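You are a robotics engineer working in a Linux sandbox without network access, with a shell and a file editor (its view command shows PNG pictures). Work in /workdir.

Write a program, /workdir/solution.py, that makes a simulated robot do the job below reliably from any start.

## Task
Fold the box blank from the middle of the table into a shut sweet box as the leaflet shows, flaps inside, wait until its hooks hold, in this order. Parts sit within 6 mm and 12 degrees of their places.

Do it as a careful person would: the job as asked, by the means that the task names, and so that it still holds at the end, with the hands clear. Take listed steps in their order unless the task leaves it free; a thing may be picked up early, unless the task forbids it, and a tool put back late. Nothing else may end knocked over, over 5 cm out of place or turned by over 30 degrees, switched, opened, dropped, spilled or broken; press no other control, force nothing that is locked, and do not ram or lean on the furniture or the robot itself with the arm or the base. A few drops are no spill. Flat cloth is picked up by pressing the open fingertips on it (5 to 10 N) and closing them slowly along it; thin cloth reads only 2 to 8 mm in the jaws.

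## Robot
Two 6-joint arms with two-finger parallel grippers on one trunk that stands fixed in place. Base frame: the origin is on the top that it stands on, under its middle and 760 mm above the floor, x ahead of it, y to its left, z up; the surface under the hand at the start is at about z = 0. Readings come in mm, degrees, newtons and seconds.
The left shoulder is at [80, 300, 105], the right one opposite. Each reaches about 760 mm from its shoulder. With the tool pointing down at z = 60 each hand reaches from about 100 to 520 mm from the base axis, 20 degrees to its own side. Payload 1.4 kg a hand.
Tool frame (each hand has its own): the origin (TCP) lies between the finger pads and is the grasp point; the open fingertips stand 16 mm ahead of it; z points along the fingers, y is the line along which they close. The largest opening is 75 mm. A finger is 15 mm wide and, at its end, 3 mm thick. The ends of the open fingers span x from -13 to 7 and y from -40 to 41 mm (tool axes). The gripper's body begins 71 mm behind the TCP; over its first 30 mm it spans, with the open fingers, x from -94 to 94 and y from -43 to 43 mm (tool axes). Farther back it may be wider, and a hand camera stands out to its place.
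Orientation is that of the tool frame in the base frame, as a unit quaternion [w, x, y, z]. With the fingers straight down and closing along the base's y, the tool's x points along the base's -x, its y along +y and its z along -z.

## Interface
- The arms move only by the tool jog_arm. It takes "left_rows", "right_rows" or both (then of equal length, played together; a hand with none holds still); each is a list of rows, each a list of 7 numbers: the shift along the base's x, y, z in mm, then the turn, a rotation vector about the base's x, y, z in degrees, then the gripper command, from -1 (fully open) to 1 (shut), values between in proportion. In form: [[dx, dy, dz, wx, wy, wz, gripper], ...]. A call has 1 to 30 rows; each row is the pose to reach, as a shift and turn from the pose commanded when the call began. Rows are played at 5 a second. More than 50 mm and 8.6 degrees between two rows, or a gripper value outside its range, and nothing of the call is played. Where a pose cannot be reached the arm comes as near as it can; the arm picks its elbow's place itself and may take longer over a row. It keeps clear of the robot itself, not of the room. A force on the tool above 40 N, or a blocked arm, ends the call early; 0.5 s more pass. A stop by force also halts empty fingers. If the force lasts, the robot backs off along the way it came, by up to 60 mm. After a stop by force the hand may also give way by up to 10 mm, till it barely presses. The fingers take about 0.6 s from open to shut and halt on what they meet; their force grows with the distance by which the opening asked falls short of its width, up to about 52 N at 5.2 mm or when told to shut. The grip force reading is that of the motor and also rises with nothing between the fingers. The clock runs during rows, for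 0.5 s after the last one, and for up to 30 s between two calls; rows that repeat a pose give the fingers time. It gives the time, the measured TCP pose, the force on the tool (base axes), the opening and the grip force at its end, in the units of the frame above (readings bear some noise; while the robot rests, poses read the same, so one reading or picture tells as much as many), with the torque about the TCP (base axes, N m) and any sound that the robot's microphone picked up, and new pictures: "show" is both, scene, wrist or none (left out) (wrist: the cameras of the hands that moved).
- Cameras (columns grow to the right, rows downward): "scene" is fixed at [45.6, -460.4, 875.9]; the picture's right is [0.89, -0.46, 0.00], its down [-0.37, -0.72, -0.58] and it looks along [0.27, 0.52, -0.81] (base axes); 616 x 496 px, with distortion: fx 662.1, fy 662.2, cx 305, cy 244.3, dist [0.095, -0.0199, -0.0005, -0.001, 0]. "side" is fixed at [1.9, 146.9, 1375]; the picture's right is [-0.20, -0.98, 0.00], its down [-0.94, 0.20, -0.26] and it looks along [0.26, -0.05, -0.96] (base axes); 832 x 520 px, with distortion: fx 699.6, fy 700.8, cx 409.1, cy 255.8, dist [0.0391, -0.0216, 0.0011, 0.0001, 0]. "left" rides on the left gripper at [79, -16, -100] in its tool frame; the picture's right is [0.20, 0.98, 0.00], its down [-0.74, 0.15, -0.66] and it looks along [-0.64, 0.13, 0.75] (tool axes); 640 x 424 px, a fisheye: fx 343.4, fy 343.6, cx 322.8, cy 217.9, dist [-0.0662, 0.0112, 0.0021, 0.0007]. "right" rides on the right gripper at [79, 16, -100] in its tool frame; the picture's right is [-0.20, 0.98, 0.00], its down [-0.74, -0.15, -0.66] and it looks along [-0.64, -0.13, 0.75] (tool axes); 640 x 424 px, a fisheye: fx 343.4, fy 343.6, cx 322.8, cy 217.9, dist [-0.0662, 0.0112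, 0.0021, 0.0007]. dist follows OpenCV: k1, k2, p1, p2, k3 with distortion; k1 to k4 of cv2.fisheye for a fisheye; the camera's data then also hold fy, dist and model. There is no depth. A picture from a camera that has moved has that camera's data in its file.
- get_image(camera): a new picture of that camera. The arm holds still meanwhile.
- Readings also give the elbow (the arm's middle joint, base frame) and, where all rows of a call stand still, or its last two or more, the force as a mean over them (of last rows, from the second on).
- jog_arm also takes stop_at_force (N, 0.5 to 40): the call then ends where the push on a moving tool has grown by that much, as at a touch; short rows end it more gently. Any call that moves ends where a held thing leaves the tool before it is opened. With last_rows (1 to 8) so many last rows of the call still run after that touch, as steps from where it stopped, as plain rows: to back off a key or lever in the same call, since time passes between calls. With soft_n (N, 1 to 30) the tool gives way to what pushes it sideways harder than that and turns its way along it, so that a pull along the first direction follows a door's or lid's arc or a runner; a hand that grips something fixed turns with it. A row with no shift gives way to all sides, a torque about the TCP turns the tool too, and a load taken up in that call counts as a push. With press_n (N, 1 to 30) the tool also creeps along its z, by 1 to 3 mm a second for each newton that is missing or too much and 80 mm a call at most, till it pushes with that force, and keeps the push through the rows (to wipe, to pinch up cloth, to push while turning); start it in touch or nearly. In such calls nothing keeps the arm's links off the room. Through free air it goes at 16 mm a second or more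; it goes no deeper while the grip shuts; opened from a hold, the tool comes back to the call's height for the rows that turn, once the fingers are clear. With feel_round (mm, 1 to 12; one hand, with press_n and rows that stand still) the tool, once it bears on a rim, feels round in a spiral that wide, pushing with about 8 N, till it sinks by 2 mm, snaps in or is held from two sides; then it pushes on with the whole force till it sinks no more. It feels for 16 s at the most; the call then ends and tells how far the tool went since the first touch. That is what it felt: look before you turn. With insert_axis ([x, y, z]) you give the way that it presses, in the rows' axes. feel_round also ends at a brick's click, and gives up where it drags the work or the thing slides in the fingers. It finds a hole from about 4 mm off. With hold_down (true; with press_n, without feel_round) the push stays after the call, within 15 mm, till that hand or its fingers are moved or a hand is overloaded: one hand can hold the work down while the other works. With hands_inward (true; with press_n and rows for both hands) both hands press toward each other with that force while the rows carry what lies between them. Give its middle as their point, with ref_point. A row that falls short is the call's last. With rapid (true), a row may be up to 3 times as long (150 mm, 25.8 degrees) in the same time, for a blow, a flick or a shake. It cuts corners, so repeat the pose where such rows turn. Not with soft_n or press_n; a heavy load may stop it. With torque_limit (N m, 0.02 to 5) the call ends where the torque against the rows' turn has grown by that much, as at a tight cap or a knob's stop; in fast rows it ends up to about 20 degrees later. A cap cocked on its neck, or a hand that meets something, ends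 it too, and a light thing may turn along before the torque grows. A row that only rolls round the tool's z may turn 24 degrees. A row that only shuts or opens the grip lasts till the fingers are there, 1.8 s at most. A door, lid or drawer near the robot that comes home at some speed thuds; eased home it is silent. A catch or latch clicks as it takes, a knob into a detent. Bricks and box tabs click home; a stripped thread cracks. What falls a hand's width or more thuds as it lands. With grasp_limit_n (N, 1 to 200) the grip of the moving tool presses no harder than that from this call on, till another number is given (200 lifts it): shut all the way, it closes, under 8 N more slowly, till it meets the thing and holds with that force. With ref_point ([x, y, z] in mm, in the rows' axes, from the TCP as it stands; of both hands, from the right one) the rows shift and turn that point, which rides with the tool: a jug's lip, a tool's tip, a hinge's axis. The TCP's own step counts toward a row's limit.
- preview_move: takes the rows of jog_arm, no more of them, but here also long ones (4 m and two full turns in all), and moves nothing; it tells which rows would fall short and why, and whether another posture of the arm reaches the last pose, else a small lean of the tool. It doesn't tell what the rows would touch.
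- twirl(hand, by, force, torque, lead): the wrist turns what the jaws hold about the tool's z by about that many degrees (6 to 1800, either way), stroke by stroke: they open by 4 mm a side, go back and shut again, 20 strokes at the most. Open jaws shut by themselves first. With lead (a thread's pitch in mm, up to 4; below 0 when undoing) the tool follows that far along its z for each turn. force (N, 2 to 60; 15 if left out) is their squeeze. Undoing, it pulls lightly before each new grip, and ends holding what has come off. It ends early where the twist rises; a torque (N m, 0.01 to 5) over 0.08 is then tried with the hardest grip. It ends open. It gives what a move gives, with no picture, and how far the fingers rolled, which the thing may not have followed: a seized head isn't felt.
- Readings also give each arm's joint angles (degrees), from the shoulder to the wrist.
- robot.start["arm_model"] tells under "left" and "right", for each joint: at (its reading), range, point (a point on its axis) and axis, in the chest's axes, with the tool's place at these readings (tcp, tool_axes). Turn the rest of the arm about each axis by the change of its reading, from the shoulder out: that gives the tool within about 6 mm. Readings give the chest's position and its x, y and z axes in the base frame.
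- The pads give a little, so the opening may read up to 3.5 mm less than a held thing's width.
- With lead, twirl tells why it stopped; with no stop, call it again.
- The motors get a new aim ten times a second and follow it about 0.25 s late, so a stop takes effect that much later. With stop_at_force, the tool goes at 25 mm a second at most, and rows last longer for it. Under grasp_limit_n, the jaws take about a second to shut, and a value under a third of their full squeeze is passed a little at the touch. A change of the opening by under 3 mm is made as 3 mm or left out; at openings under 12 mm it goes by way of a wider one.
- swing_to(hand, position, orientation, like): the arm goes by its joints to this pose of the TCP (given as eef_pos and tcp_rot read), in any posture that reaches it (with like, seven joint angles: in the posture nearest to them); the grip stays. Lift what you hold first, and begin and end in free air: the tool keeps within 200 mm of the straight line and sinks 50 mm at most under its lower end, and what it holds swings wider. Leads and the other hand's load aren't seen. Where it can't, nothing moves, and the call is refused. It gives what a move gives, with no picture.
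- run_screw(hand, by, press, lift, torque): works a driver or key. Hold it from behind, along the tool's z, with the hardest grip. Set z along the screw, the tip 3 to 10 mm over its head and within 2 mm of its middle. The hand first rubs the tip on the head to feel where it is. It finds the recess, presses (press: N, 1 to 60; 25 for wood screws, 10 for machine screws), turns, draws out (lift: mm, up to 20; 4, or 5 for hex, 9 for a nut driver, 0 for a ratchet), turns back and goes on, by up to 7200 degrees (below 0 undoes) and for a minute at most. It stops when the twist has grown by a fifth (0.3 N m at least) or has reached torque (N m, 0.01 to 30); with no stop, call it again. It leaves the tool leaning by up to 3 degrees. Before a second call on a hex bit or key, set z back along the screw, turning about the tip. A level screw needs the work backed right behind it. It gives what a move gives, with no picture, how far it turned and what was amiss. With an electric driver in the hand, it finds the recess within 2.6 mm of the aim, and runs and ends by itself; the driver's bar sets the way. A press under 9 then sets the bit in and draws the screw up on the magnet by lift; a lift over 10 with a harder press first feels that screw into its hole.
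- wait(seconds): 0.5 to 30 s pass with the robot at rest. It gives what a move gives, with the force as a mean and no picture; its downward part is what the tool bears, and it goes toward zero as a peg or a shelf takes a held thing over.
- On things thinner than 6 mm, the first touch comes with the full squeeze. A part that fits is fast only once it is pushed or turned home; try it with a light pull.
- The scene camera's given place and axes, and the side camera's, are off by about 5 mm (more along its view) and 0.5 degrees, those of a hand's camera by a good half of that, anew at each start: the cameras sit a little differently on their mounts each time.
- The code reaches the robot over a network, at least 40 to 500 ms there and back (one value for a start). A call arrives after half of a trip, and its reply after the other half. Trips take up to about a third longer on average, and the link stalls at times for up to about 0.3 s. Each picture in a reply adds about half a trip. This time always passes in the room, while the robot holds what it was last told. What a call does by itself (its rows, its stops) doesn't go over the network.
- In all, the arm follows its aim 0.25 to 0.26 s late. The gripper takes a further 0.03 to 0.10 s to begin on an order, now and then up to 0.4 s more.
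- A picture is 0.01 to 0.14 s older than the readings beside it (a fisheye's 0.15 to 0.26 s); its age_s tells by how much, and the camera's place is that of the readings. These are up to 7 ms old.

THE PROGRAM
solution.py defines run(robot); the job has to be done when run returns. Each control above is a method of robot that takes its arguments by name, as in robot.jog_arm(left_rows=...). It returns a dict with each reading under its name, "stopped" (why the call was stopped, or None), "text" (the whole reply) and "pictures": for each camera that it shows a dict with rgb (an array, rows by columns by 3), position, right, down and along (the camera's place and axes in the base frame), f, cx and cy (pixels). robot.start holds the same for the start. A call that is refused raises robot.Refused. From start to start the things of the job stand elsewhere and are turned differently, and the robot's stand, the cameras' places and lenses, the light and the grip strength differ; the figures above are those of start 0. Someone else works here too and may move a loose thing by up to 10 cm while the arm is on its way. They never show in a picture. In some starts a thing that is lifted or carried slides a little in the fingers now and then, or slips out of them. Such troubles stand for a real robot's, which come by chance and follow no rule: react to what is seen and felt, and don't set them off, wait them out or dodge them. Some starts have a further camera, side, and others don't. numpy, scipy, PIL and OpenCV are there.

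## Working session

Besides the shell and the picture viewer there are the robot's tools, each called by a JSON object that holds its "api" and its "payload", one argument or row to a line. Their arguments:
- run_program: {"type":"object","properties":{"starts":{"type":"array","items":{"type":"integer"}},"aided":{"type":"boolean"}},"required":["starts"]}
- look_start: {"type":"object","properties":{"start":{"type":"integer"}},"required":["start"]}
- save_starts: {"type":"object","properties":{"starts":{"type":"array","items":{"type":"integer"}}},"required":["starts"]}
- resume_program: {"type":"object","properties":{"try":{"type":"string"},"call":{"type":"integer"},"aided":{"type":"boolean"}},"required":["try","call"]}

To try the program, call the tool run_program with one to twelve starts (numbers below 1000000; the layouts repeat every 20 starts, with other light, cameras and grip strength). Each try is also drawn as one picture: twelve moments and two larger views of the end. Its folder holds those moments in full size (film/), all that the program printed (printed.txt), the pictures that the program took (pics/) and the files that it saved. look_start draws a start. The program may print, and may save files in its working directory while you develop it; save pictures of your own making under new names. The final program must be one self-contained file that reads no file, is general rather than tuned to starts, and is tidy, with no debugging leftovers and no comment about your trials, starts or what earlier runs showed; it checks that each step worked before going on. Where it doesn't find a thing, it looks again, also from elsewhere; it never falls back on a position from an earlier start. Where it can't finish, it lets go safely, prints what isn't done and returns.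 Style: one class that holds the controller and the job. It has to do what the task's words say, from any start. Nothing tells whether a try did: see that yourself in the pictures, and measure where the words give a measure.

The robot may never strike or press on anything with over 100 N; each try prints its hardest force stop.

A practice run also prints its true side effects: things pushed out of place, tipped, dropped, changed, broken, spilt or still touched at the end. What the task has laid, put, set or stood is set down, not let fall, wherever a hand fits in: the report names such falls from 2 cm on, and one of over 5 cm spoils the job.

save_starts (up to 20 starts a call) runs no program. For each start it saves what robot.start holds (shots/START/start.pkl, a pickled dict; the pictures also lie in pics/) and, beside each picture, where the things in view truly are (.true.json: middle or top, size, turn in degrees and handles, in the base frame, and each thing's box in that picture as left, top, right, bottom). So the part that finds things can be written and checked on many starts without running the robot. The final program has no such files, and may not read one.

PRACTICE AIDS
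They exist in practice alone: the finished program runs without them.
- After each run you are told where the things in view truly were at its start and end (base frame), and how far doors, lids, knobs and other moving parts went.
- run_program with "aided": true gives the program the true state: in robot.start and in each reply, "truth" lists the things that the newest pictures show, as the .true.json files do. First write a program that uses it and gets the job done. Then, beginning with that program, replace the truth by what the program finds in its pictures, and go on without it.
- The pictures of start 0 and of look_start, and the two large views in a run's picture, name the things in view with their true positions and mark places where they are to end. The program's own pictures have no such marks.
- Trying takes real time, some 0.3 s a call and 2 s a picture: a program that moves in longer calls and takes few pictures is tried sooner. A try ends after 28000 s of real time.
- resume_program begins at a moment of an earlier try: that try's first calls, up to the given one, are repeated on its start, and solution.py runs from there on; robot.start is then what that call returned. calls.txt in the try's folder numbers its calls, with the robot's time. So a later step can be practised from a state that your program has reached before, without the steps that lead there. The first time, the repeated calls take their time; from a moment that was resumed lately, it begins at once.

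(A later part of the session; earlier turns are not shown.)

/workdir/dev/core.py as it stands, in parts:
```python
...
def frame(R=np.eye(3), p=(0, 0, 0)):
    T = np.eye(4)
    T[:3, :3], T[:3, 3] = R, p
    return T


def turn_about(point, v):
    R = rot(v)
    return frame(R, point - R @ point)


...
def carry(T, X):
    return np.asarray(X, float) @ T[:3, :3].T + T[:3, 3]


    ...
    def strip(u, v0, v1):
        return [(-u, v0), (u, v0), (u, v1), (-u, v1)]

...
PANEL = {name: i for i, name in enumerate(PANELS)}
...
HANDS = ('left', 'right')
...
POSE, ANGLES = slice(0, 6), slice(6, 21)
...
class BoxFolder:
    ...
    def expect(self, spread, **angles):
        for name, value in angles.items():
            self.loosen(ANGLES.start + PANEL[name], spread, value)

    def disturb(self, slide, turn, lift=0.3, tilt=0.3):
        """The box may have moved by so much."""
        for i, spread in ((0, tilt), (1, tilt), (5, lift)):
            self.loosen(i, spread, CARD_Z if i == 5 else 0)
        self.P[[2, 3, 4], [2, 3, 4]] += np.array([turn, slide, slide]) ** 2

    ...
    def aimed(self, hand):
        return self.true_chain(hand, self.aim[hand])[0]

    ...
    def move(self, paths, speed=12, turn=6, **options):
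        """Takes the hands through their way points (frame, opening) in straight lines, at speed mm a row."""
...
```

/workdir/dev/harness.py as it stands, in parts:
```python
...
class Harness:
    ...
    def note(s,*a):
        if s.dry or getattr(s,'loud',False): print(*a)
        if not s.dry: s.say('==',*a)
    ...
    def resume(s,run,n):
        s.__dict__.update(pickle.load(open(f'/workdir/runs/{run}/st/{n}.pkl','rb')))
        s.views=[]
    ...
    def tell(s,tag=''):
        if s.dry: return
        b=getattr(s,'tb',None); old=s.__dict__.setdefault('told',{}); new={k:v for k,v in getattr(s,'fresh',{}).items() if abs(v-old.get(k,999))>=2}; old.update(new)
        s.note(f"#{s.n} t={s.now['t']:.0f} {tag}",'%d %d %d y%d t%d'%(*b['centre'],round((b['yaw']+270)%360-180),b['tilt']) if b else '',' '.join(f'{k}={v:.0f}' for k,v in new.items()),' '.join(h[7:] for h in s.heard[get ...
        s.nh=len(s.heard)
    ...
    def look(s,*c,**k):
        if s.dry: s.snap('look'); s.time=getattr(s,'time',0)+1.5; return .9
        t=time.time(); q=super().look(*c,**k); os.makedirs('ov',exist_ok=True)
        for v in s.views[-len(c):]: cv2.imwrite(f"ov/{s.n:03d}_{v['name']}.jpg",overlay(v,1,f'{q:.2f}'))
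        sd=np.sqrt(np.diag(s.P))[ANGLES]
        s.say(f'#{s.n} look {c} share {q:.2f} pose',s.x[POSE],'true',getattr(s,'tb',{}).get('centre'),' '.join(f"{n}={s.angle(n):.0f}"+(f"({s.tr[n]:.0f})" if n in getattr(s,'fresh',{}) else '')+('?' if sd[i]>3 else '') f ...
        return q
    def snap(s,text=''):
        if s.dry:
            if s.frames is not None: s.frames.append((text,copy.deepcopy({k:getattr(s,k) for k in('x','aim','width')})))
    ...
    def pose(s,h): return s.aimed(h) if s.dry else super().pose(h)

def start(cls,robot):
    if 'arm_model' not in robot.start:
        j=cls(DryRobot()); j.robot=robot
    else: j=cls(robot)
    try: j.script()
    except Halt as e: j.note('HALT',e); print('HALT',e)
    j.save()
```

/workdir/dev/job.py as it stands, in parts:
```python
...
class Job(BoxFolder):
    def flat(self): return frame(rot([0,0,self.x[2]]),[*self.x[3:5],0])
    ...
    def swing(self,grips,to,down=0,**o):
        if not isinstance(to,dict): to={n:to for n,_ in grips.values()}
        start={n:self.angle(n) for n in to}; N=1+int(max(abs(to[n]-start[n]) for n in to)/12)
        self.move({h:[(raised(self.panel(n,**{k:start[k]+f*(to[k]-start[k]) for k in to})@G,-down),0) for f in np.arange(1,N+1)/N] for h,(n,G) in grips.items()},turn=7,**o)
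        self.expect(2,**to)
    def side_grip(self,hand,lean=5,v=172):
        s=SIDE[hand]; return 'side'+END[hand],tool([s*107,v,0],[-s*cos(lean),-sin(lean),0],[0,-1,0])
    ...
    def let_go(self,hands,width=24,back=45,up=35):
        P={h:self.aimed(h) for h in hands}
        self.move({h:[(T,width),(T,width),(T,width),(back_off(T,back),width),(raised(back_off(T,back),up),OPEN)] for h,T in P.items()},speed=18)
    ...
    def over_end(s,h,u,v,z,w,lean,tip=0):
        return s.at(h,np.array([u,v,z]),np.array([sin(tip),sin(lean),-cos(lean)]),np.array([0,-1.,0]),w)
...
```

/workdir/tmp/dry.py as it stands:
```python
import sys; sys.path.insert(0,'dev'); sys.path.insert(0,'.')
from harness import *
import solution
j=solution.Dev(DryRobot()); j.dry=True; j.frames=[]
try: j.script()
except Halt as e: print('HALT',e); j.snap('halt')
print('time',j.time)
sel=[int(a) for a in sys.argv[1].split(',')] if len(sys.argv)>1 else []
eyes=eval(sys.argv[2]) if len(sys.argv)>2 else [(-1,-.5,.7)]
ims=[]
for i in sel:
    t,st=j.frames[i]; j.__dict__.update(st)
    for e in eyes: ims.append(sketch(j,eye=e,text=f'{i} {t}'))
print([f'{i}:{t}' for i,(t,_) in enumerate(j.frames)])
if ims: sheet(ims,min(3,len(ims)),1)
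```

View /workdir/tmp/m.png

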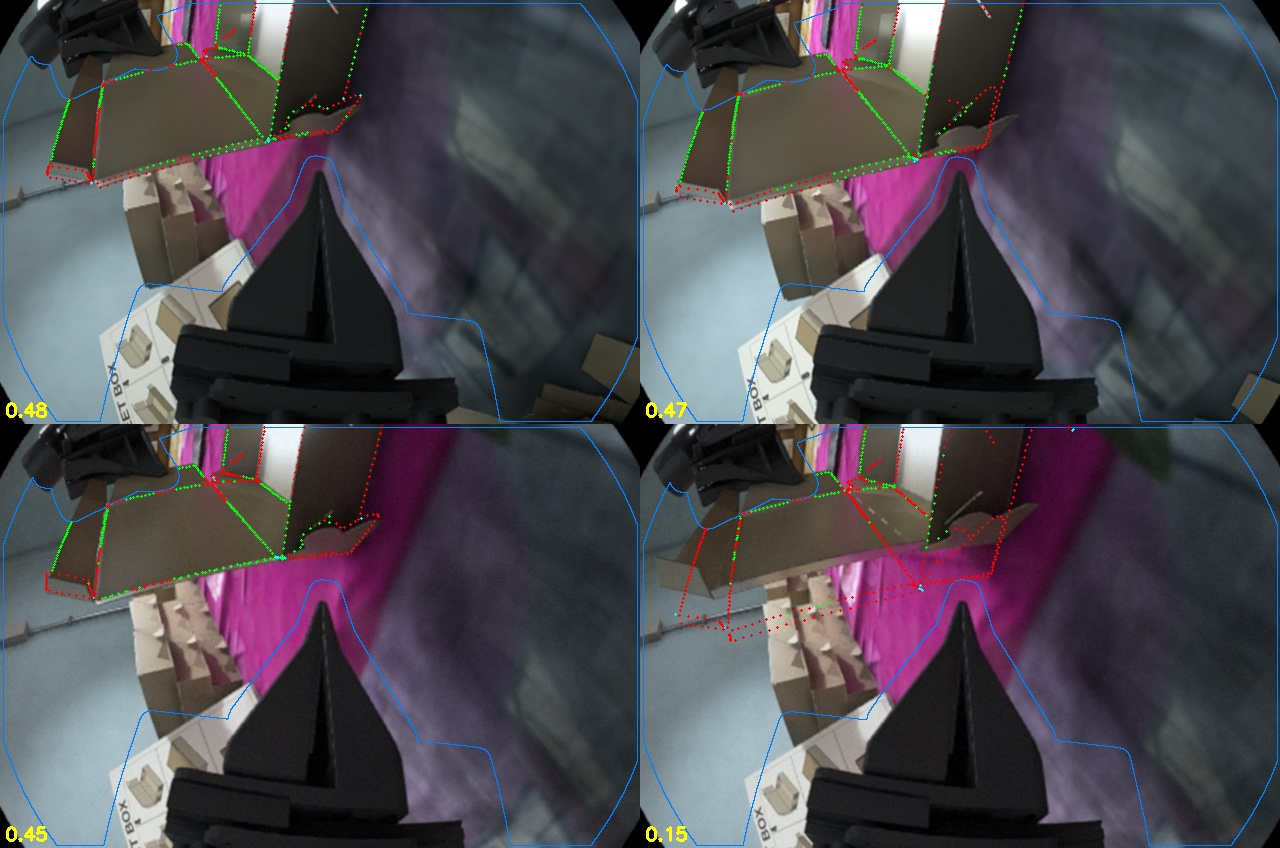

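```bash
cd /workdir; for s in 4 1 7; do echo "=== $s"; grep -A1 -E "^#(77|78|79|97|98|99|115|116|117|12[4-7]) t=" runs/034_start$s/full.txt | grep -E "press:|T:" | cut -c1-250 | head -24; done; tail -12 runs/034_start1/full.txt | cut -c1-400
```

```text
=== 4
      T: [272.0, -12.0, 1.0] bhookL=90 sideR=23 endL=90 cornerR=16 bhookR=4 sideL=29 endR=38 fhookL=16 back=87 lid=-1 tuck=30 fhookR=20 cornerL=41 front=53
#78 t=136.7 press:129 | l at [-87.5  35.5  10.8] err [-5.3 -0.5 -5.2] [-0.2  1.6  0.5] F [-6.  -0.2  0. ] w 0.0 | r at [103.   59.8  96.3] err [3.5 9.7 4.6] [ 2.3 -0.5 -1.4] F [6.9 2.1 3.6] w 0.2
      T: [275.0, -16.0, 1.0] bhookL=90 sideR=28 endL=90 cornerR=16 bhookR=4 sideL=29 endR=38 fhookL=16 back=87 lid=0 tuck=30 fhookR=20 cornerL=41 front=53
#79 t=137.6 press:130 | l at [-89.5  35.3  13. ] err [-1.2 -0.7 -3. ] [-0.1  0.7  0.2] F [-0.9 -1.6 -1.8] w 0.0 | r at [105.9  55.2  94.6] err [0.3 5.  3. ] [ 1.3  0.  -0.6] F [-1.5  1.6 -0.9] w 0.2
      T: [270.0, -14.0, 1.0] bhookL=89 sideR=25 endL=90 cornerR=16 bhookR=4 sideL=29 endR=38 fhookL=16 back=86 lid=0 tuck=30 fhookR=20 cornerL=41 front=53
      T: [241.0, 24.0, 1.0] endR=36 endL=52 fhookL=16 fhookR=1 bhookR=6 front=53 bhookL=52 back=-0 sideR=25 sideL=29 lid=0 cornerR=16
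#98 t=167.8 press:129 | l at [-85.3 -17.9  30. ] err [-0.9 -1.1 -0.4] [ 0.  -0.2 -0.3] F [-0.9 -0.8 -0.8] w 20.6 | r at [ 29.1 -54.   25.4] err [ 0.3 -0.5 -0.8] [-0.   0.   0.2] F [ 2.8 -0.5  0.2] w 0.0
      T: [241.0, 24.0, 1.0] endR=36 endL=52 fhookL=16 fhookR=1 bhookR=6 front=53 bhookL=52 back=-0 sideR=25 sideL=29 lid=0 cornerR=16
#99 t=168.6 press:130 | l at [-90.6 -16.1  29.9] err [-0.2  0.6 -0.4] [ 0.1 -0.1  0.1] F [ 1.1  1.4 -1.6] w 20.6 | r at [ 34.8 -53.   25.6] err [ 0.   0.5 -0.5] [ 0.   0.1 -0.2] F [-2.8  1.4  0.3] w 0.0
      T: [241.0, 24.0, 1.0] endR=36 endL=52 fhookL=16 fhookR=1 bhookR=6 front=53 bhookL=52 back=-0 sideR=25 sideL=29 lid=0 cornerR=16
      T: [245.0, 31.0, 1.0] front=53 bhookR=6 endR=33 back=-0 endL=50 fhookR=1 sideR=25 fhookL=16 bhookL=52 cornerR=16 lid=0 sideL=29 tuck=29 cornerL=41
#116 t=196.0 press:129 | r at [ 83.8 -18.   30.2] err [-0.2 -1.1 -0.8] [-0.2 -0.1  0. ] F [ 1.7 -1.2  0. ] w 21.1 | l at [-30.  -55.1  25.2] err [-0.8 -0.8 -0.3] [-0.3  0.2 -0.3] F [-1.7 -1.4 -1.4] w 0.0
      T: [248.0, 37.0, 1.0] front=53 bhookR=6 endR=31 fhookR=1 back=-0 sideR=25 endL=50 fhookL=16 bhookL=52 cornerR=16 lid=0 sideL=29 tuck=29 cornerL=41
#117 t=196.8 press:130 | l at [-34.4 -54.1  25.4] err [ 0.8  0.2 -0. ] [-0.   0.2 -0.1] F [ 3.2  0.8 -0.8] w 0.0 | r at [ 90.2 -15.8  30.6] err [ 0.1  1.1 -0.4] [ 0.  -0.1 -0.3] F [-2.3  2.2  1. ] w 21.1
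      T: [248.0, 37.0, 1.0] front=53 bhookR=6 endR=31 fhookR=1 back=-0 sideR=25 endL=50 fhookL=16 bhookL=52 cornerR=16 lid=0 sideL=29 tuck=29 cornerL=41
      T: [248.0, 37.0, 1.0] sideR=25 front=53 bhookR=6 cornerR=16 endR=32 fhookR=1 back=-0 endL=50 fhookL=16 lid=0 bhookL=52 tuck=29 sideL=29 cornerL=41
      T: [247.0, 52.0, 1.0] bhookR=7 front=53 sideR=24 endR=32 fhookR=1 back=-0 cornerR=16 endL=50 fhookL=16 lid=0 bhookL=52 tuck=29 sideL=29 cornerL=41
#126 t=213.3 press:129 | r at [82.5 36.4 15. ] err [0.1 0.4 0.1] [-0.1 -0.  -0.1] F [ 0.5  1.  -0.3] w 0.0 | l at [-29.3 -55.4  26.1] err [-0.5 -0.4 -0.1] [-0.1  0.1 -0.3] F [-1.9 -1.2 -0.4] w 0.0
      T: [247.0, 52.0, 1.0] bhookR=7 sideR=24 front=53 endR=32 fhookR=1 back=-0 cornerR=16 endL=50 lid=0 fhookL=16 bhookL=52 tuck=29 sideL=29 cornerL=41
#127 t=214.1 press:130 | l at [-34.3 -54.2  26.3] err [ 0.5  0.7 -0. ] [-0.   0.2 -0. ] F [3.4 1.8 0.1] w 0.0 | r at [88.3 36.3 13.9] err [-0.2  0.3 -0.9] [-0.1 -0.1 -0.1] F [-1.1 -2.3  0.2] w 0.0
      T: [247.0, 52.0, 1.0] bhookR=7 front=53 sideR=24 endR=32 fhookR=1 back=-0 cornerR=16 endL=50 fhookL=16 lid=0 bhookL=52 tuck=29 sideL=29 cornerL=41
=== 1
      T: [278.0, -19.0, 1.0] bhookL=90 sideR=23 endL=90 cornerR=16 bhookR=2 sideL=29 endR=38 fhookL=16 back=90 lid=-4 fhookR=1 tuck=30 cornerL=41 front=53
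#78 t=137.6 press:129 | l at [-86.6  35.2  10.8] err [-4.4 -0.8 -5.4] [-0.5  1.7  0.6] F [-8.4 -0.4  1.6] w 0.0 | r at [106.5  58.1  95.3] err [ 4.2 10.8  3.8] [ 2.7 -0.8 -1.5] F [7.9 1.6 3.7] w 0.2
      T: [284.0, -23.0, 2.0] bhookL=90 sideR=29 endL=90 cornerR=16 bhookR=2 sideL=29 endR=38 fhookL=16 back=90 lid=-2 fhookR=1 tuck=30 cornerL=41 front=53
#79 t=138.4 press:130 | l at [-89.   35.6  14.2] err [-0.7 -0.3 -2.1] [-0.2  0.8  0.4] F [-1.5  0.  -2.3] w 0.0 | r at [108.7  51.3  94.6] err [0.5 4.1 3.1] [ 1.2 -0.1 -0.5] F [ 0.   0.4 -0.6] w 0.2
      T: [279.0, -20.0, 1.0] bhookL=90 sideR=25 endL=90 cornerR=16 bhookR=2 sideL=29 endR=38 fhookL=16 back=90 lid=-4 fhookR=1 tuck=30 cornerL=41 front=53
      T: [280.0, -19.0, 1.0] fhookL=90 endL=90 front=90 fhookR=1 bhookL=89 endR=38 sideL=29 back=90 bhookR=2 sideR=24 lid=-4 cornerL=41 cornerR=16 tuck=29
#98 t=168.5 press:129 | l at [-96.4 -17.8  21.4] err [-12.5  -0.7 -10. ] [-0.4  3.4  1.8] F [-8.8 -0.3 -1. ] w 20.8 | r at [ 32.7 -53.4  23.9] err [ 3.7 -0.3 -1.3] [-0.3 -0.8 -0.5] F [11.1 -2.6  5.6] w 0.2
      T: [279.0, -18.0, 1.0] fhookL=90 endL=90 front=91 fhookR=1 bhookL=90 endR=38 sideL=28 back=90 bhookR=2 sideR=24 lid=-4 cornerL=41 cornerR=16 tuck=29
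#99 t=169.3 press:130 | l at [-96.2 -18.1  26.9] err [-6.3 -1.  -4.5] [-0.7  1.6  1. ] F [-0.   0.1 -1.2] w 20.8 | r at [ 35.6 -53.6  23.8] err [ 0.6 -0.5 -1.3] [-0.3 -0.4 -0.3] F [-0.6  1.8  2.8] w 0.2
      T: [279.0, -19.0, 1.0] fhookL=90 endL=90 front=90 fhookR=1 bhookL=89 endR=38 sideL=28 back=90 bhookR=2 sideR=24 lid=-4 cornerL=41 cornerR=15 tuck=29
      T: [283.0, -18.0, 1.0] fhookR=90 endR=90 fhookL=89 front=90 endL=90 bhookR=6 bhookL=89 sideR=23 back=90 sideL=28 lid=-4 cornerR=15 cornerL=40 tuck=28
#116 t=195.2 press:129 | r at [ 97.4 -17.   18.7] err [ 12.5   0.  -10. ] [-0.2 -3.9 -1.8] F [7.7 0.2 0.4] w 20.8 | l at [-31.5 -53.3  25.6] err [-3.4  1.3 -0.5] [-0.2  0.4  0.6] F [-9.6 -1.8  4.5] w 0.2
      T: [282.0, -19.0, 1.0] fhookR=90 endR=91 fhookL=89 front=91 endL=90 bhookR=6 bhookL=89 sideR=23 back=90 sideL=28 lid=-4 cornerR=15 cornerL=40 tuck=28
#117 t=196.1 press:130 | l at [-34.5 -53.2  26. ] err [-0.4  1.4 -0.2] [0.  0.  0.3] F [0.4 2.  3.5] w 0.2 | r at [ 96.2 -17.9  24. ] err [ 5.3 -1.  -4.6] [-0.2 -1.8 -0.9] F [ 0.7 -0.4 -1.2] w 21.0
      T: [280.0, -18.0, 1.0] fhookR=90 endR=90 fhookL=89 front=90 endL=90 bhookR=6 bhookL=89 sideR=23 back=90 sideL=28 lid=-4 cornerR=15 cornerL=40 tuck=28
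      T: [280.0, -18.0, 1.0] bhookR=7 fhookL=89 front=90 endL=90 endR=90 sideR=23 bhookL=89 fhookR=89 back=90 sideL=28 lid=-4 cornerR=15 cornerL=40 tuck=28
      T: [281.0, -18.0, 1.0] bhookR=90 endR=90 fhookL=89 front=90 endL=90 fhookR=89 sideR=23 bhookL=89 back=90 lid=-4 sideL=27 cornerR=15 cornerL=40 tuck=28
#126 t=212.2 press:129 | r at [86.8 36.8  9.8] err [ 4.5  0.8 -5.6] [ 0.7 -1.7  0.1] F [ 5.7  0.8 -0.5] w 0.0 | l at [-34.2 -55.5  24.6] err [-3.9 -0.1 -1.4] [-0.9  0.5  1.1] F [-8.9 -3.2  5.6] w 0.5
      T: [282.0, -18.0, 1.0] bhookR=90 endR=91 fhookL=89 front=91 fhookR=90 endL=90 sideR=23 bhookL=89 back=90 sideL=27 lid=-4 cornerR=15 cornerL=40 tuck=28
#127 t=213.0 press:130 | l at [-36.4 -54.8  25.6] err [-0.1  0.5 -0.5] [-0.3  0.2  0.6] F [1.6 2.2 0.4] w 0.2 | r at [90.4 35.8 12.8] err [ 2.  -0.2 -2.5] [ 0.2 -0.6  0. ] F [-0.5 -0.7  1. ] w 0.0
      T: [280.0, -18.0, 1.0] bhookR=89 endR=90 fhookL=89 front=91 endL=90 fhookR=89 sideR=23 bhookL=89 back=90 sideL=27 lid=-4 cornerR=15 cornerL=40 tuck=28
=== 7
      T: [268.0, -18.0, 1.0] bhookL=89 sideR=23 endL=90 cornerR=16 sideL=29 bhookR=4 endR=38 fhookL=17 back=87 lid=-1 fhookR=1 cornerL=41 tuck=30 front=53
#78 t=141.8 press:129 | l at [-87.   35.2  11.2] err [-4.7 -0.7 -4.7] [-0.2  1.7  0.4] F [-5.7 -1.1  1.4] w 0.0 | r at [107.1  56.2  95.6] err [3.9 8.3 3.6] [ 2.2 -0.4 -1.2] F [5.9 0.7 3.2] w 0.3
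      T: [273.0, -21.0, 1.0] bhookL=90 sideR=28 endL=90 cornerR=16 bhookR=2 sideL=29 endR=38 fhookL=17 back=89 lid=-2 fhookR=1 tuck=30 cornerL=41 front=53
#79 t=142.7 press:130 | l at [-88.8  35.7  14.2] err [-0.5 -0.2 -1.6] [0.  0.8 0.2] F [ 0.3 -0.3 -2.2] w 0.0 | r at [109.5  53.2  94.8] err [0.4 5.3 2.9] [ 1.8  0.  -0.3] F [-1.4 -0.9  1.2] w 0.3
      T: [270.0, -20.0, 1.0] bhookL=89 sideR=26 endL=90 cornerR=16 bhookR=1 sideL=29 endR=37 fhookL=17 back=90 lid=-4 fhookR=1 tuck=30 cornerL=41 front=53
      T: [271.0, -20.0, 1.0] fhookL=90 endL=90 front=90 bhookL=89 fhookR=1 endR=37 sideL=28 back=90 bhookR=2 sideR=26 lid=-4 cornerL=41 cornerR=15 tuck=29
#98 t=174.1 press:129 | l at [-95.3 -17.8  21.8] err [-11.   -0.9  -8.7] [-0.6  2.8  1.2] F [-6.4 -1.7 -0.2] w 20.9 | r at [ 32.1 -54.4  25.2] err [ 3.2  0.1 -0.7] [-0.2 -0.7 -0.6] F [ 8.3 -2.   6.8] w 0.3
      T: [271.0, -19.0, 1.0] fhookL=90 endL=90 front=90 bhookL=90 fhookR=1 endR=37 sideL=28 back=90 bhookR=2 sideR=26 lid=-4 cornerL=41 cornerR=15 tuck=29
#99 t=174.9 press:130 | l at [-94.5 -18.8  27.1] err [-4.2 -1.9 -3.4] [-0.8  1.2  0.5] F [1.8 2.7 0.7] w 20.9 | r at [ 35.9 -53.   26.3] err [1.  1.4 0.4] [ 0.1 -0.5 -0.4] F [-1.2  1.2  0.4] w 0.3
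      T: [269.0, -21.0, 1.0] fhookL=90 endL=90 front=90 bhookL=89 fhookR=1 endR=37 sideL=28 back=90 bhookR=2 sideR=25 lid=-4 cornerL=40 cornerR=15 tuck=29
      T: [272.0, -20.0, 1.0] fhookR=90 endR=90 fhookL=89 front=90 endL=90 bhookR=6 sideR=25 bhookL=89 back=90 sideL=28 lid=-4 cornerR=15 cornerL=40 tuck=28
#116 t=203.0 press:129 | r at [ 97.  -16.7  19.4] err [ 12.6   0.3 -10.4] [-0.6 -3.8 -1.9] F [ 6.9 -0.2  0.4] w 21.2 | l at [-35.  -54.1  26.2] err [-4.8 -0.2  0.3] [-0.4  0.6  0.4] F [-11.2  -1.8   9.9] w 0.3
      T: [272.0, -22.0, 1.0] fhookR=90 endR=91 fhookL=89 front=91 endL=90 bhookR=6 bhookL=89 sideR=25 back=90 sideL=28 lid=-4 cornerR=15 cornerL=40 tuck=28
#117 t=203.9 press:130 | l at [-37.1 -53.7  27. ] err [-0.8  0.3  1. ] [-0.2  0.3  0.3] F [-0.4  0.1  8.1] w 0.3 | r at [ 95.8 -15.8  24.7] err [ 5.3  1.2 -5.1] [-0.2 -1.7 -1. ] F [ 2.6 -1.1 -0.5] w 21.2
      T: [272.0, -21.0, 1.0] fhookR=90 endR=90 fhookL=89 front=90 endL=90 bhookR=6 bhookL=89 sideR=25 back=90 sideL=28 lid=-4 cornerR=15 cornerL=40 tuck=28
      T: [272.0, -21.0, 1.0] bhookR=7 fhookL=89 front=90 endL=90 endR=90 sideR=24 bhookL=89 fhookR=89 back=90 sideL=27 lid=-4 cornerR=15 cornerL=40 tuck=28
      T: [272.0, -21.0, 1.0] bhookR=90 endR=90 fhookL=89 front=90 endL=90 fhookR=89 sideR=24 bhookL=89 back=90 sideL=27 lid=-4 cornerR=15 cornerL=40 tuck=27
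#126 t=221.2 press:129 | r at [87.7 36.7  8.6] err [ 5.3  0.8 -6.5] [ 0.5 -1.9 -0.4] F [ 7.7  3.8 -0.8] w 0.0 | l at [-35.4 -54.8  26.8] err [-3.9  1.2  1. ] [-0.8  0.6  1.5] F [-10.6  -2.2   8.8] w 0.3
      T: [274.0, -20.0, 1.0] bhookR=91 endR=91 fhookL=89 front=91 fhookR=90 endL=90 sideR=24 bhookL=89 back=90 sideL=27 lid=-4 cornerR=15 cornerL=40 tuck=27
#127 t=222.2 press:130 | l at [-38.  -55.4  26.7] err [-0.5  0.5  0.9] [-0.4  0.2  0.7] F [0.9 1.8 7.1] w 0.3 | r at [90.  35.9 12.3] err [ 1.6  0.  -2.8] [ 0.1 -1.  -0.3] F [ 0.1 -4.1  0.4] w 0.0
      T: [272.0, -20.0, 1.0] bhookR=90 endR=90 fhookL=89 front=91 endL=90 fhookR=89 sideR=24 bhookL=89 back=90 sideL=27 lid=-4 cornerR=15 cornerL=40 tuck=27
#136 t=227.9 take:38 | l at [-105.    41.6  163.8] err [-1.3 -0.7  0.6] [ 0.3 -0.1 -0.1] F [-0.1 -1.   1.7] w 30.0 | r at [113.   49.7 165.8] err [ 1.8 -1.   0.4] [-0.  -0.2  0. ] F [-0.1 -2.2 -1. ] w 30.0
      T: [280.0, -18.0, 1.0] cornerL=40 cornerR=15 sideL=27 sideR=23 tuck=27 lid=-4 bhookL=89 endL=90 bhookR=89 endR=90 fhookL=89 fhookR=89 back=90 front=90
#137 t=229.7 take:39 | l at [-104.6   42.1  162.9] err [-0.9 -0.2 -0.3] [0.1 0.1 0.1] F [-2.3 -1.8  0.1] w 0.2 | r at [112.6  50.1 165.3] err [ 1.4 -0.7 -0.1] [-0.1 -0.   0. ] F [ 0.6 -0.2 -0.1] w 0.0
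      T: [281.0, -18.0, 1.0] cornerL=40 cornerR=16 sideL=27 sideR=23 tuck=28 lid=-4 bhookL=89 endL=90 bhookR=89 endR=90 fhookL=89 fhookR=89 back=90 front=90
== #137 t=230 tabs taken 281 -18 1 y-88 t0  
    > heard: thud
#138 t=233.2 swing:44 | l at [-72.7  37.5 161.1] err [0.9 1.2 0.9] [ 0.1  0.3 -0.3] F [-3.5 -0.9  0.8] w 0.0 | r at [ 88.5  33.4 157.5] err [-0.4 -0.7 -0.7] [-0.1  0.2  0.8] F [ 0.4 -0.3 -0.2] w 0.0
      T: [284.0, -20.0, 1.0] cornerL=114 cornerR=85 sideR=22 sideL=27 tuck=27 lid=-4 endR=90 bhookR=89 endL=90 bhookL=89 fhookR=89 fhookL=89 back=90 front=90
== #138 t=233 tab folded 284 -20 1 y-88 t0 cornerL=114 cornerR=85 tuck=27 
    > right hand out of reach, approached as far as the arm can: row 2 (row 2: the arm would meet the other arm; short by 2.0 mm and 3.0 degrees)
    > heard: thud
== HALT an arm fell short of its way
```

```bash
cd /workdir; cat > solution.py <<'E'
import sys; sys.path.insert(0,'/workdir/dev')
from harness import *
from job import *
class Dev(Harness,Job):
    def script(s):
        s.resume('034_start4',72); s.loud=True
        if s.dry: s.x[ANGLES][PANEL['endL']]=87
        s.expect(3,back=90,endL=88,lid=-4,sideR=23,bhookL=55)
        h='left'; P=lambda v,z,w,lean=46,u=89.7:s.over_end(h,u,v,z,w,lean)
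        s.move({'right':[(turn_about(carry(s.flat(),[0,54,51]),-12*s.flat()[:3,0])@s.aimed('right'),0)]}); s.tell('lid back'); s.expect(3,lid=-16)
        s.move({h:[P(-25,40,70),P(0,14,70,u=95),P(28,12,70,u=95)]},speed=10); s.snap('open'); s.tell('at tab')
        for k in range(3):
            s.move({h:[P(28,12,0)]},speed=6,hold=4); s.tell('pinched'); s.note(s.now['left_width'],s.now['left_finger_force'],getattr(s,'fresh',0)); s.snap('pinch')
            s.move({h:[P(28,12,60,u=93)]},hold=2); s.tell('open')
            s.move({'right':[(frame(p=s.flat()[:3,:3]@[0,-2,0])@s.aimed('right'),0)]}); s.tell('pulled')
def run(robot): start(Dev,robot)
E
python tmp/dry.py 0,1 "[(-.2,1,.1),(-1,.3,.5)]"
```

```text
  script:10 r rows 3 margin 27 r.f/sideR=0 r.f/cornerR=5 r.rack/cornerR=8
  script:11 l rows 12 margin 35 r.f/sideR=-2 l.rack/endL=6 l.f/floor=6 l.f/table=7 r.f/cornerR=7 r.rack/cornerR=8 l.f/sideL=11 l.f/endL=12
  script:13 l rows 6 margin 37 r.f/sideR=-2 l.f/endL=-1 l.f/bhookL=-1 l.rack/endL=1 l.f/floor=6 l.f/table=7 r.f/cornerR=7 r.rack/cornerR=8 l.f/sideL=10
61.9 0.0 {'sideR': 22.9, 'fhookL': 16.3, 'cornerR': 15.6, 'endL': 86.4, 'bhookR': 3.7, 'front': 53.8, 'endR': 37.5, 'sideL': 29.5, 'bhookL': 53.2, 'lid': -1.3, 'cornerL': 41.0, 'tuck': 30.6, 'back': 87.2, 'fhookR': 1.1}
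  script:14 l rows 3 margin 37 r.f/sideR=-2 l.f/bhookL=3 l.rack/endL=6 l.f/floor=6 l.f/table=7 r.f/cornerR=7 r.rack/cornerR=8 l.f/endL=8 l.f/sideL=10
  script:15 r rows 1 margin 34 r.f/sideR=-0 l.rack/endL=6 l.f/floor=6 l.f/table=7 r.f/cornerR=8 r.rack/cornerR=8 l.f/bhookL=10 l.f/sideL=10
  script:13 l rows 5 margin 38 l.f/endL=-1 r.f/sideR=-0 l.rack/endL=1 l.f/bhookL=2 l.f/floor=6 l.f/table=7 r.f/cornerR=8 r.rack/cornerR=8 l.f/sideL=10
61.9 0.0 {'sideR': 22.9, 'fhookL': 16.3, 'cornerR': 15.6, 'endL': 86.4, 'bhookR': 3.7, 'front': 53.8, 'endR': 37.5, 'sideL': 29.5, 'bhookL': 53.2, 'lid': -1.3, 'cornerL': 41.0, 'tuck': 30.6, 'back': 87.2, 'fhookR': 1.1}
  script:14 l rows 3 margin 37 r.f/sideR=-0 l.f/bhookL=3 l.rack/endL=6 l.f/floor=6 l.f/table=7 r.f/cornerR=8 r.rack/cornerR=8 l.f/endL=8 l.f/sideL=10
  script:15 r rows 1 margin 33 r.f/sideR=-2 l.rack/endL=6 l.f/floor=6 l.f/table=7 r.rack/cornerR=9 r.f/cornerR=9 l.f/bhookL=10 l.f/sideL=10
  script:13 l rows 5 margin 38 r.f/sideR=-2 l.f/endL=-1 l.rack/endL=1 l.f/bhookL=2 l.f/floor=6 l.f/table=7 r.rack/cornerR=9 r.f/cornerR=9 l.f/sideL=10
61.9 0.0 {'sideR': 22.9, 'fhookL': 16.3, 'cornerR': 15.6, 'endL': 86.4, 'bhookR': 3.7, 'front': 53.8, 'endR': 37.5, 'sideL': 29.5, 'bhookL': 53.2, 'lid': -1.3, 'cornerL': 41.0, 'tuck': 30.6, 'back': 87.2, 'fhookR': 1.1}
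  script:14 l rows 3 margin 37 r.f/sideR=-2 l.f/bhookL=3 l.rack/endL=6 l.f/floor=6 l.f/table=7 l.f/endL=8 r.rack/cornerR=9 r.f/cornerR=9 l.f/sideL=10
  script:15 r rows 1 margin 33 r.f/sideR=-1 l.rack/endL=6 l.f/floor=6 l.f/table=7 r.rack/cornerR=9 r.f/cornerR=9 l.f/bhookL=10 l.f/sideL=10
time 21.000000000000004
['0:open', '1:pinch', '2:pinch', '3:pinch']
```

```bash
cd /workdir; sed -i 's/lean=46/lean=44/; s/,12,/,13,/g' solution.py; grep -n "P(" solution.py | cut -c1-150
```

```text
11:        s.move({h:[P(-25,40,70),P(0,14,70,u=95),P(28,13,70,u=95)]},speed=10); s.snap('open'); s.tell('at tab')
13:            s.move({h:[P(28,13,0)]},speed=6,hold=4); s.tell('pinched'); s.note(s.now['left_width'],s.now['left_finger_force'],getattr(s,'fresh',0))
14:            s.move({h:[P(28,13,60,u=93)]},hold=2); s.tell('open')
```

{"api": "resume_program", "payload": {
  "try": "034_start4",
  "call": 72,
  "aided": true
}}

```text
start 4: the program ran to its end; ended at 144 s after 11 calls; force stops 0; side effects: blank wing a is still touched; picture: runs/035_start4/film.png
truly, at the start (base frame, mm): box blank middle [290.0, -110.0, 1.0], turned -81.0 degrees; far front hook tab middle [426.0, 242.0, 26.0], turned to 20.0 degrees (shut 90.0, open 0.0); front wall middle [342.0, 308.0, 20.0], turned to 13.0 degrees (shut 90.0, open 0.0); far end wall middle [478.0, 296.0, 25.0], turned to 22.0 degrees (shut 90.0, open 0.0); box blank middle [392.0, 368.0, 16.0], turned -130.0 degrees; near lid corner tab middle [343.0, 299.0, 3.0], turned to 0.0 degrees (shut 90.0, open 0.0); near lid corner tab middle [334.0, 295.0, 2.0], turned to 0.0 degrees (shut 90.0, open 0.0); front wall middle [322.0, 362.0, 14.0], turned to -0.0 degrees (shut 90.0, open 0.0); near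 lid corner tab middle [300.0, 292.0, 1.0], turned to 0.0 degrees (shut 90.0, open 0.0); box blank middle [377.0, 419.0, 15.0], turned -134.0 degrees; far front hook tab middle [406.0, -159.0, 20.0], turned to 10.0 degrees (shut 90.0, open 0.0); far back hook tab middle [523.0, 358.0, 23.0], turned to 22.0 degrees (shut 90.0, open 0.0); back wall middle [443.0, 428.0, 17.0], turned to -0.7 degrees (shut 90.0, open 0.0); far lid side flap middle [558.0, -211.0, 137.0], turned to 88.7 degrees (shut 90.0, open 0.0); front wall middle [283.0, 381.0, 12.0], turned to -0.1 degrees (shut 90.0, open 0.0); near front hook tab middle [264.0, 378.0, 30.0], turned to 36.0 degrees (shut 90.0, open 0.0)
truly, at the end (base frame, mm): box blank middle [258.0, -7.0, 2.0], turned 175.0 degrees; far lid side flap middle [331.0, -116.0, 104.0], turned to 17.8 degrees (shut 90.0, open 0.0); near end wall middle [266.0, 90.0, 23.0], turned to 69.6 degrees (shut 90.0, open 0.0); near back hook tab middle [317.0, 91.0, 26.0], turned to 46.9 degrees (shut 90.0, open 0.0); far lid corner tab middle [342.0, -115.0, 168.0], turned to 15.5 degrees (shut 90.0, open 0.0); far back hook tab middle [309.0, -119.0, 26.0], turned to 7.1 degrees (shut 90.0, open 0.0); near front hook tab middle [203.0, 105.0, 21.0], turned to 16.0 degrees (shut 90.0, open 0.0); near lid side flap middle [345.0, 91.0, 101.0], turned to 28.8 degrees (shut 90.0, open 0.0); back wall middle [321.0, -12.0, 26.0], turned to 68.4 degrees (shut 90.0, open 0.0); far end wall middle [249.0, -115.0, 19.0], turned to 37.4 degrees (shut 90.0, open 0.0); lid middle [345.0, -13.0, 100.0], turned to 5.5 degrees (shut 90.0, open 0.0); front wall middle [189.0, -1.0, 22.0], turned to 53.0 degrees (shut 90.0, open 0.0); tuck flap middle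 [356.0, -12.0, 165.0], turned to 29.5 degrees (shut 90.0, open 0.0); near lid corner tab middle [352.0, 88.0, 162.0], turned to 40.7 degrees (shut 90.0, open 0.0); far front hook tab middle [182.0, -109.0, 23.0], turned to 1.0 degrees (shut 90.0, open 0.0); near lid corner tab middle [300.0, 292.0, 1.0], turned to 0.0 degrees (shut 90.0, open 0.0)
truly, parts that move: far front hook tab turns from 90 (shut) to 0 (open) degrees: 20 at the start, 20 to 20 on the way, 20 at the end; front wall turns from 90 (shut) to 0 (open) degrees: 13 at the start, 13 to 13 on the way, 13 at the end; far end wall turns from 90 (shut) to 0 (open) degrees: 22 at the start, 22 to 89.8 on the way, 37.4 at the end; near lid corner tab turns from 90 (shut) to 0 (open) degrees: 0 at the start, 0 to 0 on the way, 0 at the end; near lid corner tab turns from 90 (shut) to 0 (open) degrees: 0 at the start, 0 to 0 on the way, 0 at the end; front wall turns from 90 (shut) to 0 (open) degrees: -0 at the start, -0 to -0 on the way, -0 at the end; near lid corner tab turns from 90 (shut) to 0 (open) degrees: 0 at the start, 0 to 0 on the way, 0 at the end; far front hook tab turns from 90 (shut) to 0 (open) degrees: 10 at the start, 10 to 10 on the way, 10 at the end
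#73 t=124 lid back 264 -6 2 y-94 t1 sideR=18 bhookR=6 endL=76 bhookL=50 back=75 
#74 t=127 at tab 264 -6 2 y-94 t1  
#75 t=130 pinched 265 -8 2 y-93 t1 endL=90 bhookL=91 
1.2 60.2 {'endL': 90.3, 'sideR': 19.1, 'bhookL': 91.1, 'cornerR': 15.6, 'bhookR': 6.6, 'fhookL': 16.2, 'back': 74.1, 'sideL': 29.3, 'endR': 37.5, 'lid': 0.0, 'front': 53.5, 'tuck': 30.2, 'cornerL': 40.9, 'fhookR': 1.1}
#76 t=132 open 264 -8 2 y-93 t1 endL=74 bhookL=47 sideL=29 
#77 t=133 pulled 263 -7 2 y-94 t1  
#78 t=136 pinched 263 -9 2 y-93 t1 endL=90 bhookL=91 back=72 lid=3 
1.2 59.7 {'endL': 90.4, 'sideR': 19.5, 'bhookL': 91.3, 'cornerR': 15.5, 'bhookR': 6.8, 'fhookL': 16.1, 'back': 72.0, 'sideL': 29.1, 'endR': 37.5, 'lid': 2.7, 'front': 53.3, 'tuck': 29.9, 'cornerL': 40.8, 'fhookR': 1.0}
#79 t=138 open 263 -9 2 y-93 t1 endL=72 bhookL=47 
#80 t=138 pulled 261 -7 2 y-94 t1  
#81 t=142 pinched 261 -9 2 y-93 t1 endL=90 bhookL=91 back=69 lid=6 
1.3 59.6 {'sideR': 19.3, 'endL': 90.5, 'bhookL': 91.2, 'cornerR': 15.5, 'bhookR': 7.0, 'fhookL': 16.0, 'back': 69.2, 'sideL': 28.9, 'endR': 37.4, 'lid': 5.5, 'front': 53.1, 'tuck': 29.6, 'cornerL': 40.7, 'fhookR': 1.0}
#82 t=143 open 260 -8 2 y-94 t1 endL=70 bhookL=47 
#83 t=144 pulled 258 -7 2 y-95 t1
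```

```bash
cd /workdir; grep -E "^#" runs/035_start4/full.txt | cut -c1-220 | head; grep -E -A1 "^#(6[2-9]|7[0-2]) t=" runs/034_start4/full.txt | cut -c1-220 | grep -v "^--" | sed 's/cornerR=[0-9]*//; s/cornerL=[0-9]*//; s/fhook.=[0-9]*//g; s/front=[0-9]*//; s/tuck=[0-9]*//; s/endR=[0-9]*//'
```

```text
#73 t=123.9 script:10 | r at [105.7  61.1  94.4] err [-1.   2.   2.8] [0.9 0.7 0.2] F [-0.9 -3.9  0.2] w 0.2
#74 t=127.0 script:11 | l at [-97.2  28.   11.4] err [-2.2 -0.  -0.4] [0.1 0.1 0.1] F [-3.7 -3.4  0. ] w 70.9
#75 t=130.5 script:13 | l at [-88.4  26.7  11.8] err [ 1.3 -1.3  0. ] [-0.4 -0.3 -0.7] F [ 0.1 -1.2  0.6] w 1.2
#76 t=132.1 script:14 | l at [-92.6  27.1  10.7] err [ 0.4 -0.9 -1.1] [-0.2 -0.   0. ] F [ 4.2  1.7 -0.5] w 59.9
#77 t=132.9 script:15 | r at [105.6  60.5  95. ] err [-1.1  3.3  3.4] [1.1 0.5 0.2] F [-0.3  3.1  0.4] w 0.2
#78 t=135.9 script:13 | l at [-87.3  26.4  11.7] err [ 2.4 -1.6 -0.1] [-0.4 -0.4 -0.8] F [-2.8 -2.6  1.5] w 1.2
#79 t=137.5 script:14 | l at [-92.7  27.7  11.1] err [ 0.3 -0.3 -0.7] [-0.1  0.1  0.2] F [ 2.8  0.7 -1. ] w 59.9
#80 t=138.3 script:15 | r at [105.7  59.3  94.6] err [-1.1  4.2  3. ] [1.2 0.4 0.1] F [-0.6  4.6  1.6] w 0.2
#81 t=141.7 script:13 | l at [-86.8  26.1  11.5] err [ 2.9 -1.9 -0.3] [-0.4 -0.3 -1. ] F [-1.4 -3.5  1.3] w 1.3
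#82 t=143.3 script:14 | l at [-92.2  26.7  11.1] err [ 0.8 -1.3 -0.7] [-0.3 -0.2 -0.2] F [1.1 0.8 1.3] w 60.4
#62 t=106.5 take:39 | r at [101.1 149.3  12.5] err [-0.6 -0.7 -0.4] [-0.1  0.   0.2] F [-0.5  1.1 -0.3] w 0.2
      T: [272.0, -11.0, 2.0] sideR=41 endL=92  bhookR=23   bhookL=59 lid=-0 back=0   sideL=30  
#63 t=107.7 pin:114 | l at [-87.2 -21.6  27.7] err [0.1 0.  0.4] [ 0.   0.2 -0. ] F [-1.7 -0.8 -0.6] w 12.2
      T: [272.0, -11.0, 2.0] sideR=41 endL=84  bhookR=23   bhookL=59 lid=-0 back=0   sideL=30  
#64 t=110.2 pin:114 | l at [-63.1 -14.3   5.4] err [-2.1  0.7  4.4] [ 0.3  0.6 -0.1] F [-1.7 -2.2 13.5] w 61.6
      T: [272.0, -11.0, 1.0] sideR=42 endL=85  bhookR=23   bhookL=59 lid=-3 back=3    sideL=30 
#65 t=112.6 swing:44 | r at [103.3 112.6  73.8] err [-0.1 -0.7 -2.4] [-0.3 -0.5 -0. ] F [-0.4  4.2 -3.3] w 0.2
      T: [273.0, -12.0, 1.0] sideR=34 endL=84  bhookR=23   bhookL=59 back=49 lid=-4   sideL=30  
#66 t=113.6 pin:117 | r at [103.5 112.8  74.1] err [ 0.1 -0.5 -2.1] [-0.5 -0.3 -0.1] F [-1.3  1.3 -0.2] w 4.4
      T: [273.0, -12.0, 1.0] sideR=37 endL=84  bhookR=23   bhookL=59 back=48 lid=-4   sideL=30  
#67 t=115.4 pin:117 | r at [103.6 113.7  75.6] err [ 0.2  0.3 -0.6] [-0.1 -0.1 -0.1] F [-0.1 -4.3 -1.5] w 4.4
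      T: [273.0, -12.0, 1.0] sideR=38 endL=84    bhookR=23 bhookL=59 back=47 lid=-4   sideL=30  
#68 t=116.6 pin:117 | r at [103.6 114.3  75.2] err [ 0.2  1.  -1. ] [ 0.  -0.4 -0.3] F [2.2 3.1 0.4] w 0.2
      T: [273.0, -12.0, 1.0] sideR=35 endL=84    bhookR=23 bhookL=59 back=47 lid=-2   sideL=30  
#69 t=119.3 swing:44 | r at [107.4  51.   96.5] err [1.8 4.8 0.2] [ 0.4 -0.3 -1. ] F [ 1.   3.3 -4.6] w 0.2
      T: [272.0, -14.0, 1.0] sideR=22 endL=89   bhookL=53  bhookR=0  back=91 sideL=30 lid=-8   
#70 t=120.1 pin:119 | r at [106.8  52.5  94.7] err [1.2 6.3 3.5] [ 1.1 -0.2 -1. ] F [4.8 0.5 4.1] w 0.2
      T: [273.0, -13.0, 1.0] sideR=23 endL=89   bhookL=53  bhookR=1  back=90 sideL=30 lid=-6   
#71 t=120.9 first_hook:121 | r at [107.   54.4  94.7] err [0.2 3.9 2.9] [ 1.2  0.  -0.4] F [2.9 2.1 1.8] w 0.2
      T: [273.0, -13.0, 1.0] sideR=23 endL=86   bhookL=53  bhookR=4  back=87 sideL=30 lid=-1   
#72 t=122.7 first_hook:122 | l at [-65.4 -40.5  68.6] err [ 0.6 -0.6 -0.5] [-0.2 -0.1 -0.2] F [-0.5  0.4 -1.8] w 61.9
      T: [273.0, -13.0, 1.0] sideR=23   endL=86 bhookR=4   sideL=30 bhookL=53 lid=-1   back=87 
```

```bash
cd /workdir; cat > solution.py <<'E'
import sys; sys.path.insert(0,'/workdir/dev')
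from harness import *
from job import *
class Dev(Harness,Job):
    def script(s):
        s.resume(open('/workdir/tmp/which').read().strip(),68); s.loud=True
        r={'right':s.side_grip('right',20,150)}
        s.swing(r,dict(back=96,sideR=22,lid=-12)); s.tell('back up'); s.expect(2,back=90,lid=-4)
        s.move({'right':[(frame(p=s.flat()[:3,:3]@[0,-7,-6])@s.aimed('right'),0)]}); s.tell('pressed')
        h='left'; P=lambda v,z,w,lean=54,u=89.7:s.over_end(h,u,v,z,w,lean)
        s.move({h:[s.over_end(h,63,-15,20,62,30),P(-15,70,62,45,u=75),P(-10,75,70,50,u=100)]},speed=12); s.tell('unpinned')
        s.disturb(4,2,1,1); s.expect(2,back=90,endL=88); s.expect(6,lid=-4,bhookR=3,sideR=25,endR=40,bhookL=54); s.look(h); s.snap('look')
        s.move({h:[P(-5,33,70,u=97),P(30,32,70,u=97)]},speed=10); s.snap('open'); s.tell('at tab')
        s.move({h:[P(30,32,0)]},speed=6,hold=4); s.tell('pinched'); s.note(s.now['left_width'],s.now['left_finger_force'],s.fresh['back']); s.snap('pinch')
        s.move({h:[P(30,32,60,u=93),P(0,40,70,u=97),P(-10,75,70,50,u=100)]}); s.tell('open')
        s.disturb(2,1,1,1); s.expect(18,bhookL=70); s.look(h)
        s.move({'right':[(frame(p=[0,0,0])@s.pose('right'),0)]}); s.tell('relaxed')
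        s.let_go(['right'],back=35,up=20); s.disturb(3,2); s.look(*HANDS); s.tell('hook 1')
def run(robot): start(Dev,robot)
E
echo 034_start12 > tmp/which; python tmp/dry.py
```

```text
  swing:44 r rows 10 margin 28 l.f/table=-3 l.f/floor=-1 l.f/endL=2 r.f/sideR=2
  script:9 r rows 1 margin 26 l.f/table=-3 l.f/floor=-1 l.f/endL=2 r.f/sideR=4 l.f/sideL=6 r.rack/cornerR=9 r.f/cornerR=9
  script:11 l rows 10 margin 43 l.f/endL=4 r.f/sideR=4 l.f/floor=5 l.f/sideL=6 l.f/table=7 r.rack/cornerR=9 r.f/cornerR=9 l.rack/sideL=11
  script:13 l rows 9 margin 34 r.f/sideR=3 l.rack/cornerL=7 r.rack/cornerR=10 r.f/cornerR=10
  script:14 l rows 6 margin 35 l.f/endL=-1 l.f/bhookL=1 r.f/sideR=3 l.f/cornerL=3 l.rack/endL=4 l.rack/cornerL=7 r.rack/cornerR=10 r.f/cornerR=10 l.f/sideL=11
62.3 0.0 43.8
  script:15 l rows 10 margin 35 r.f/sideR=3 l.f/cornerL=3 l.f/bhookL=3 l.rack/cornerL=7 l.f/endL=9 l.rack/endL=10 r.rack/cornerR=10 r.f/cornerR=10 l.f/sideL=11
  script:17 r rows 1 margin 26 r.f/sideR=3 r.rack/cornerR=10 r.f/cornerR=10
  let_go:55 r rows 7 margin 26 r.f/sideR=4 r.f/cornerR=12
time 22.5
['0:look', '1:look', '2:open', '3:pinch', '4:look', '5:look']
```

```bash
cd /workdir; sed -i 's/lean=54/lean=53/; s/P(30,32/P(29,27/g; s/P(-5,33/P(-5,28/; s/P(0,40/P(0,32/' solution.py; python tmp/dry.py | sed -n 4,5p
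```

```text
  script:13 l rows 9 margin 34 r.f/sideR=3 r.rack/cornerR=10 r.f/cornerR=10 l.rack/cornerL=11
  script:14 l rows 6 margin 35 l.f/endL=-1 l.f/bhookL=1 l.rack/endL=1 r.f/sideR=3 l.f/sideL=9 r.rack/cornerR=10 r.f/cornerR=10 l.rack/cornerL=11
```

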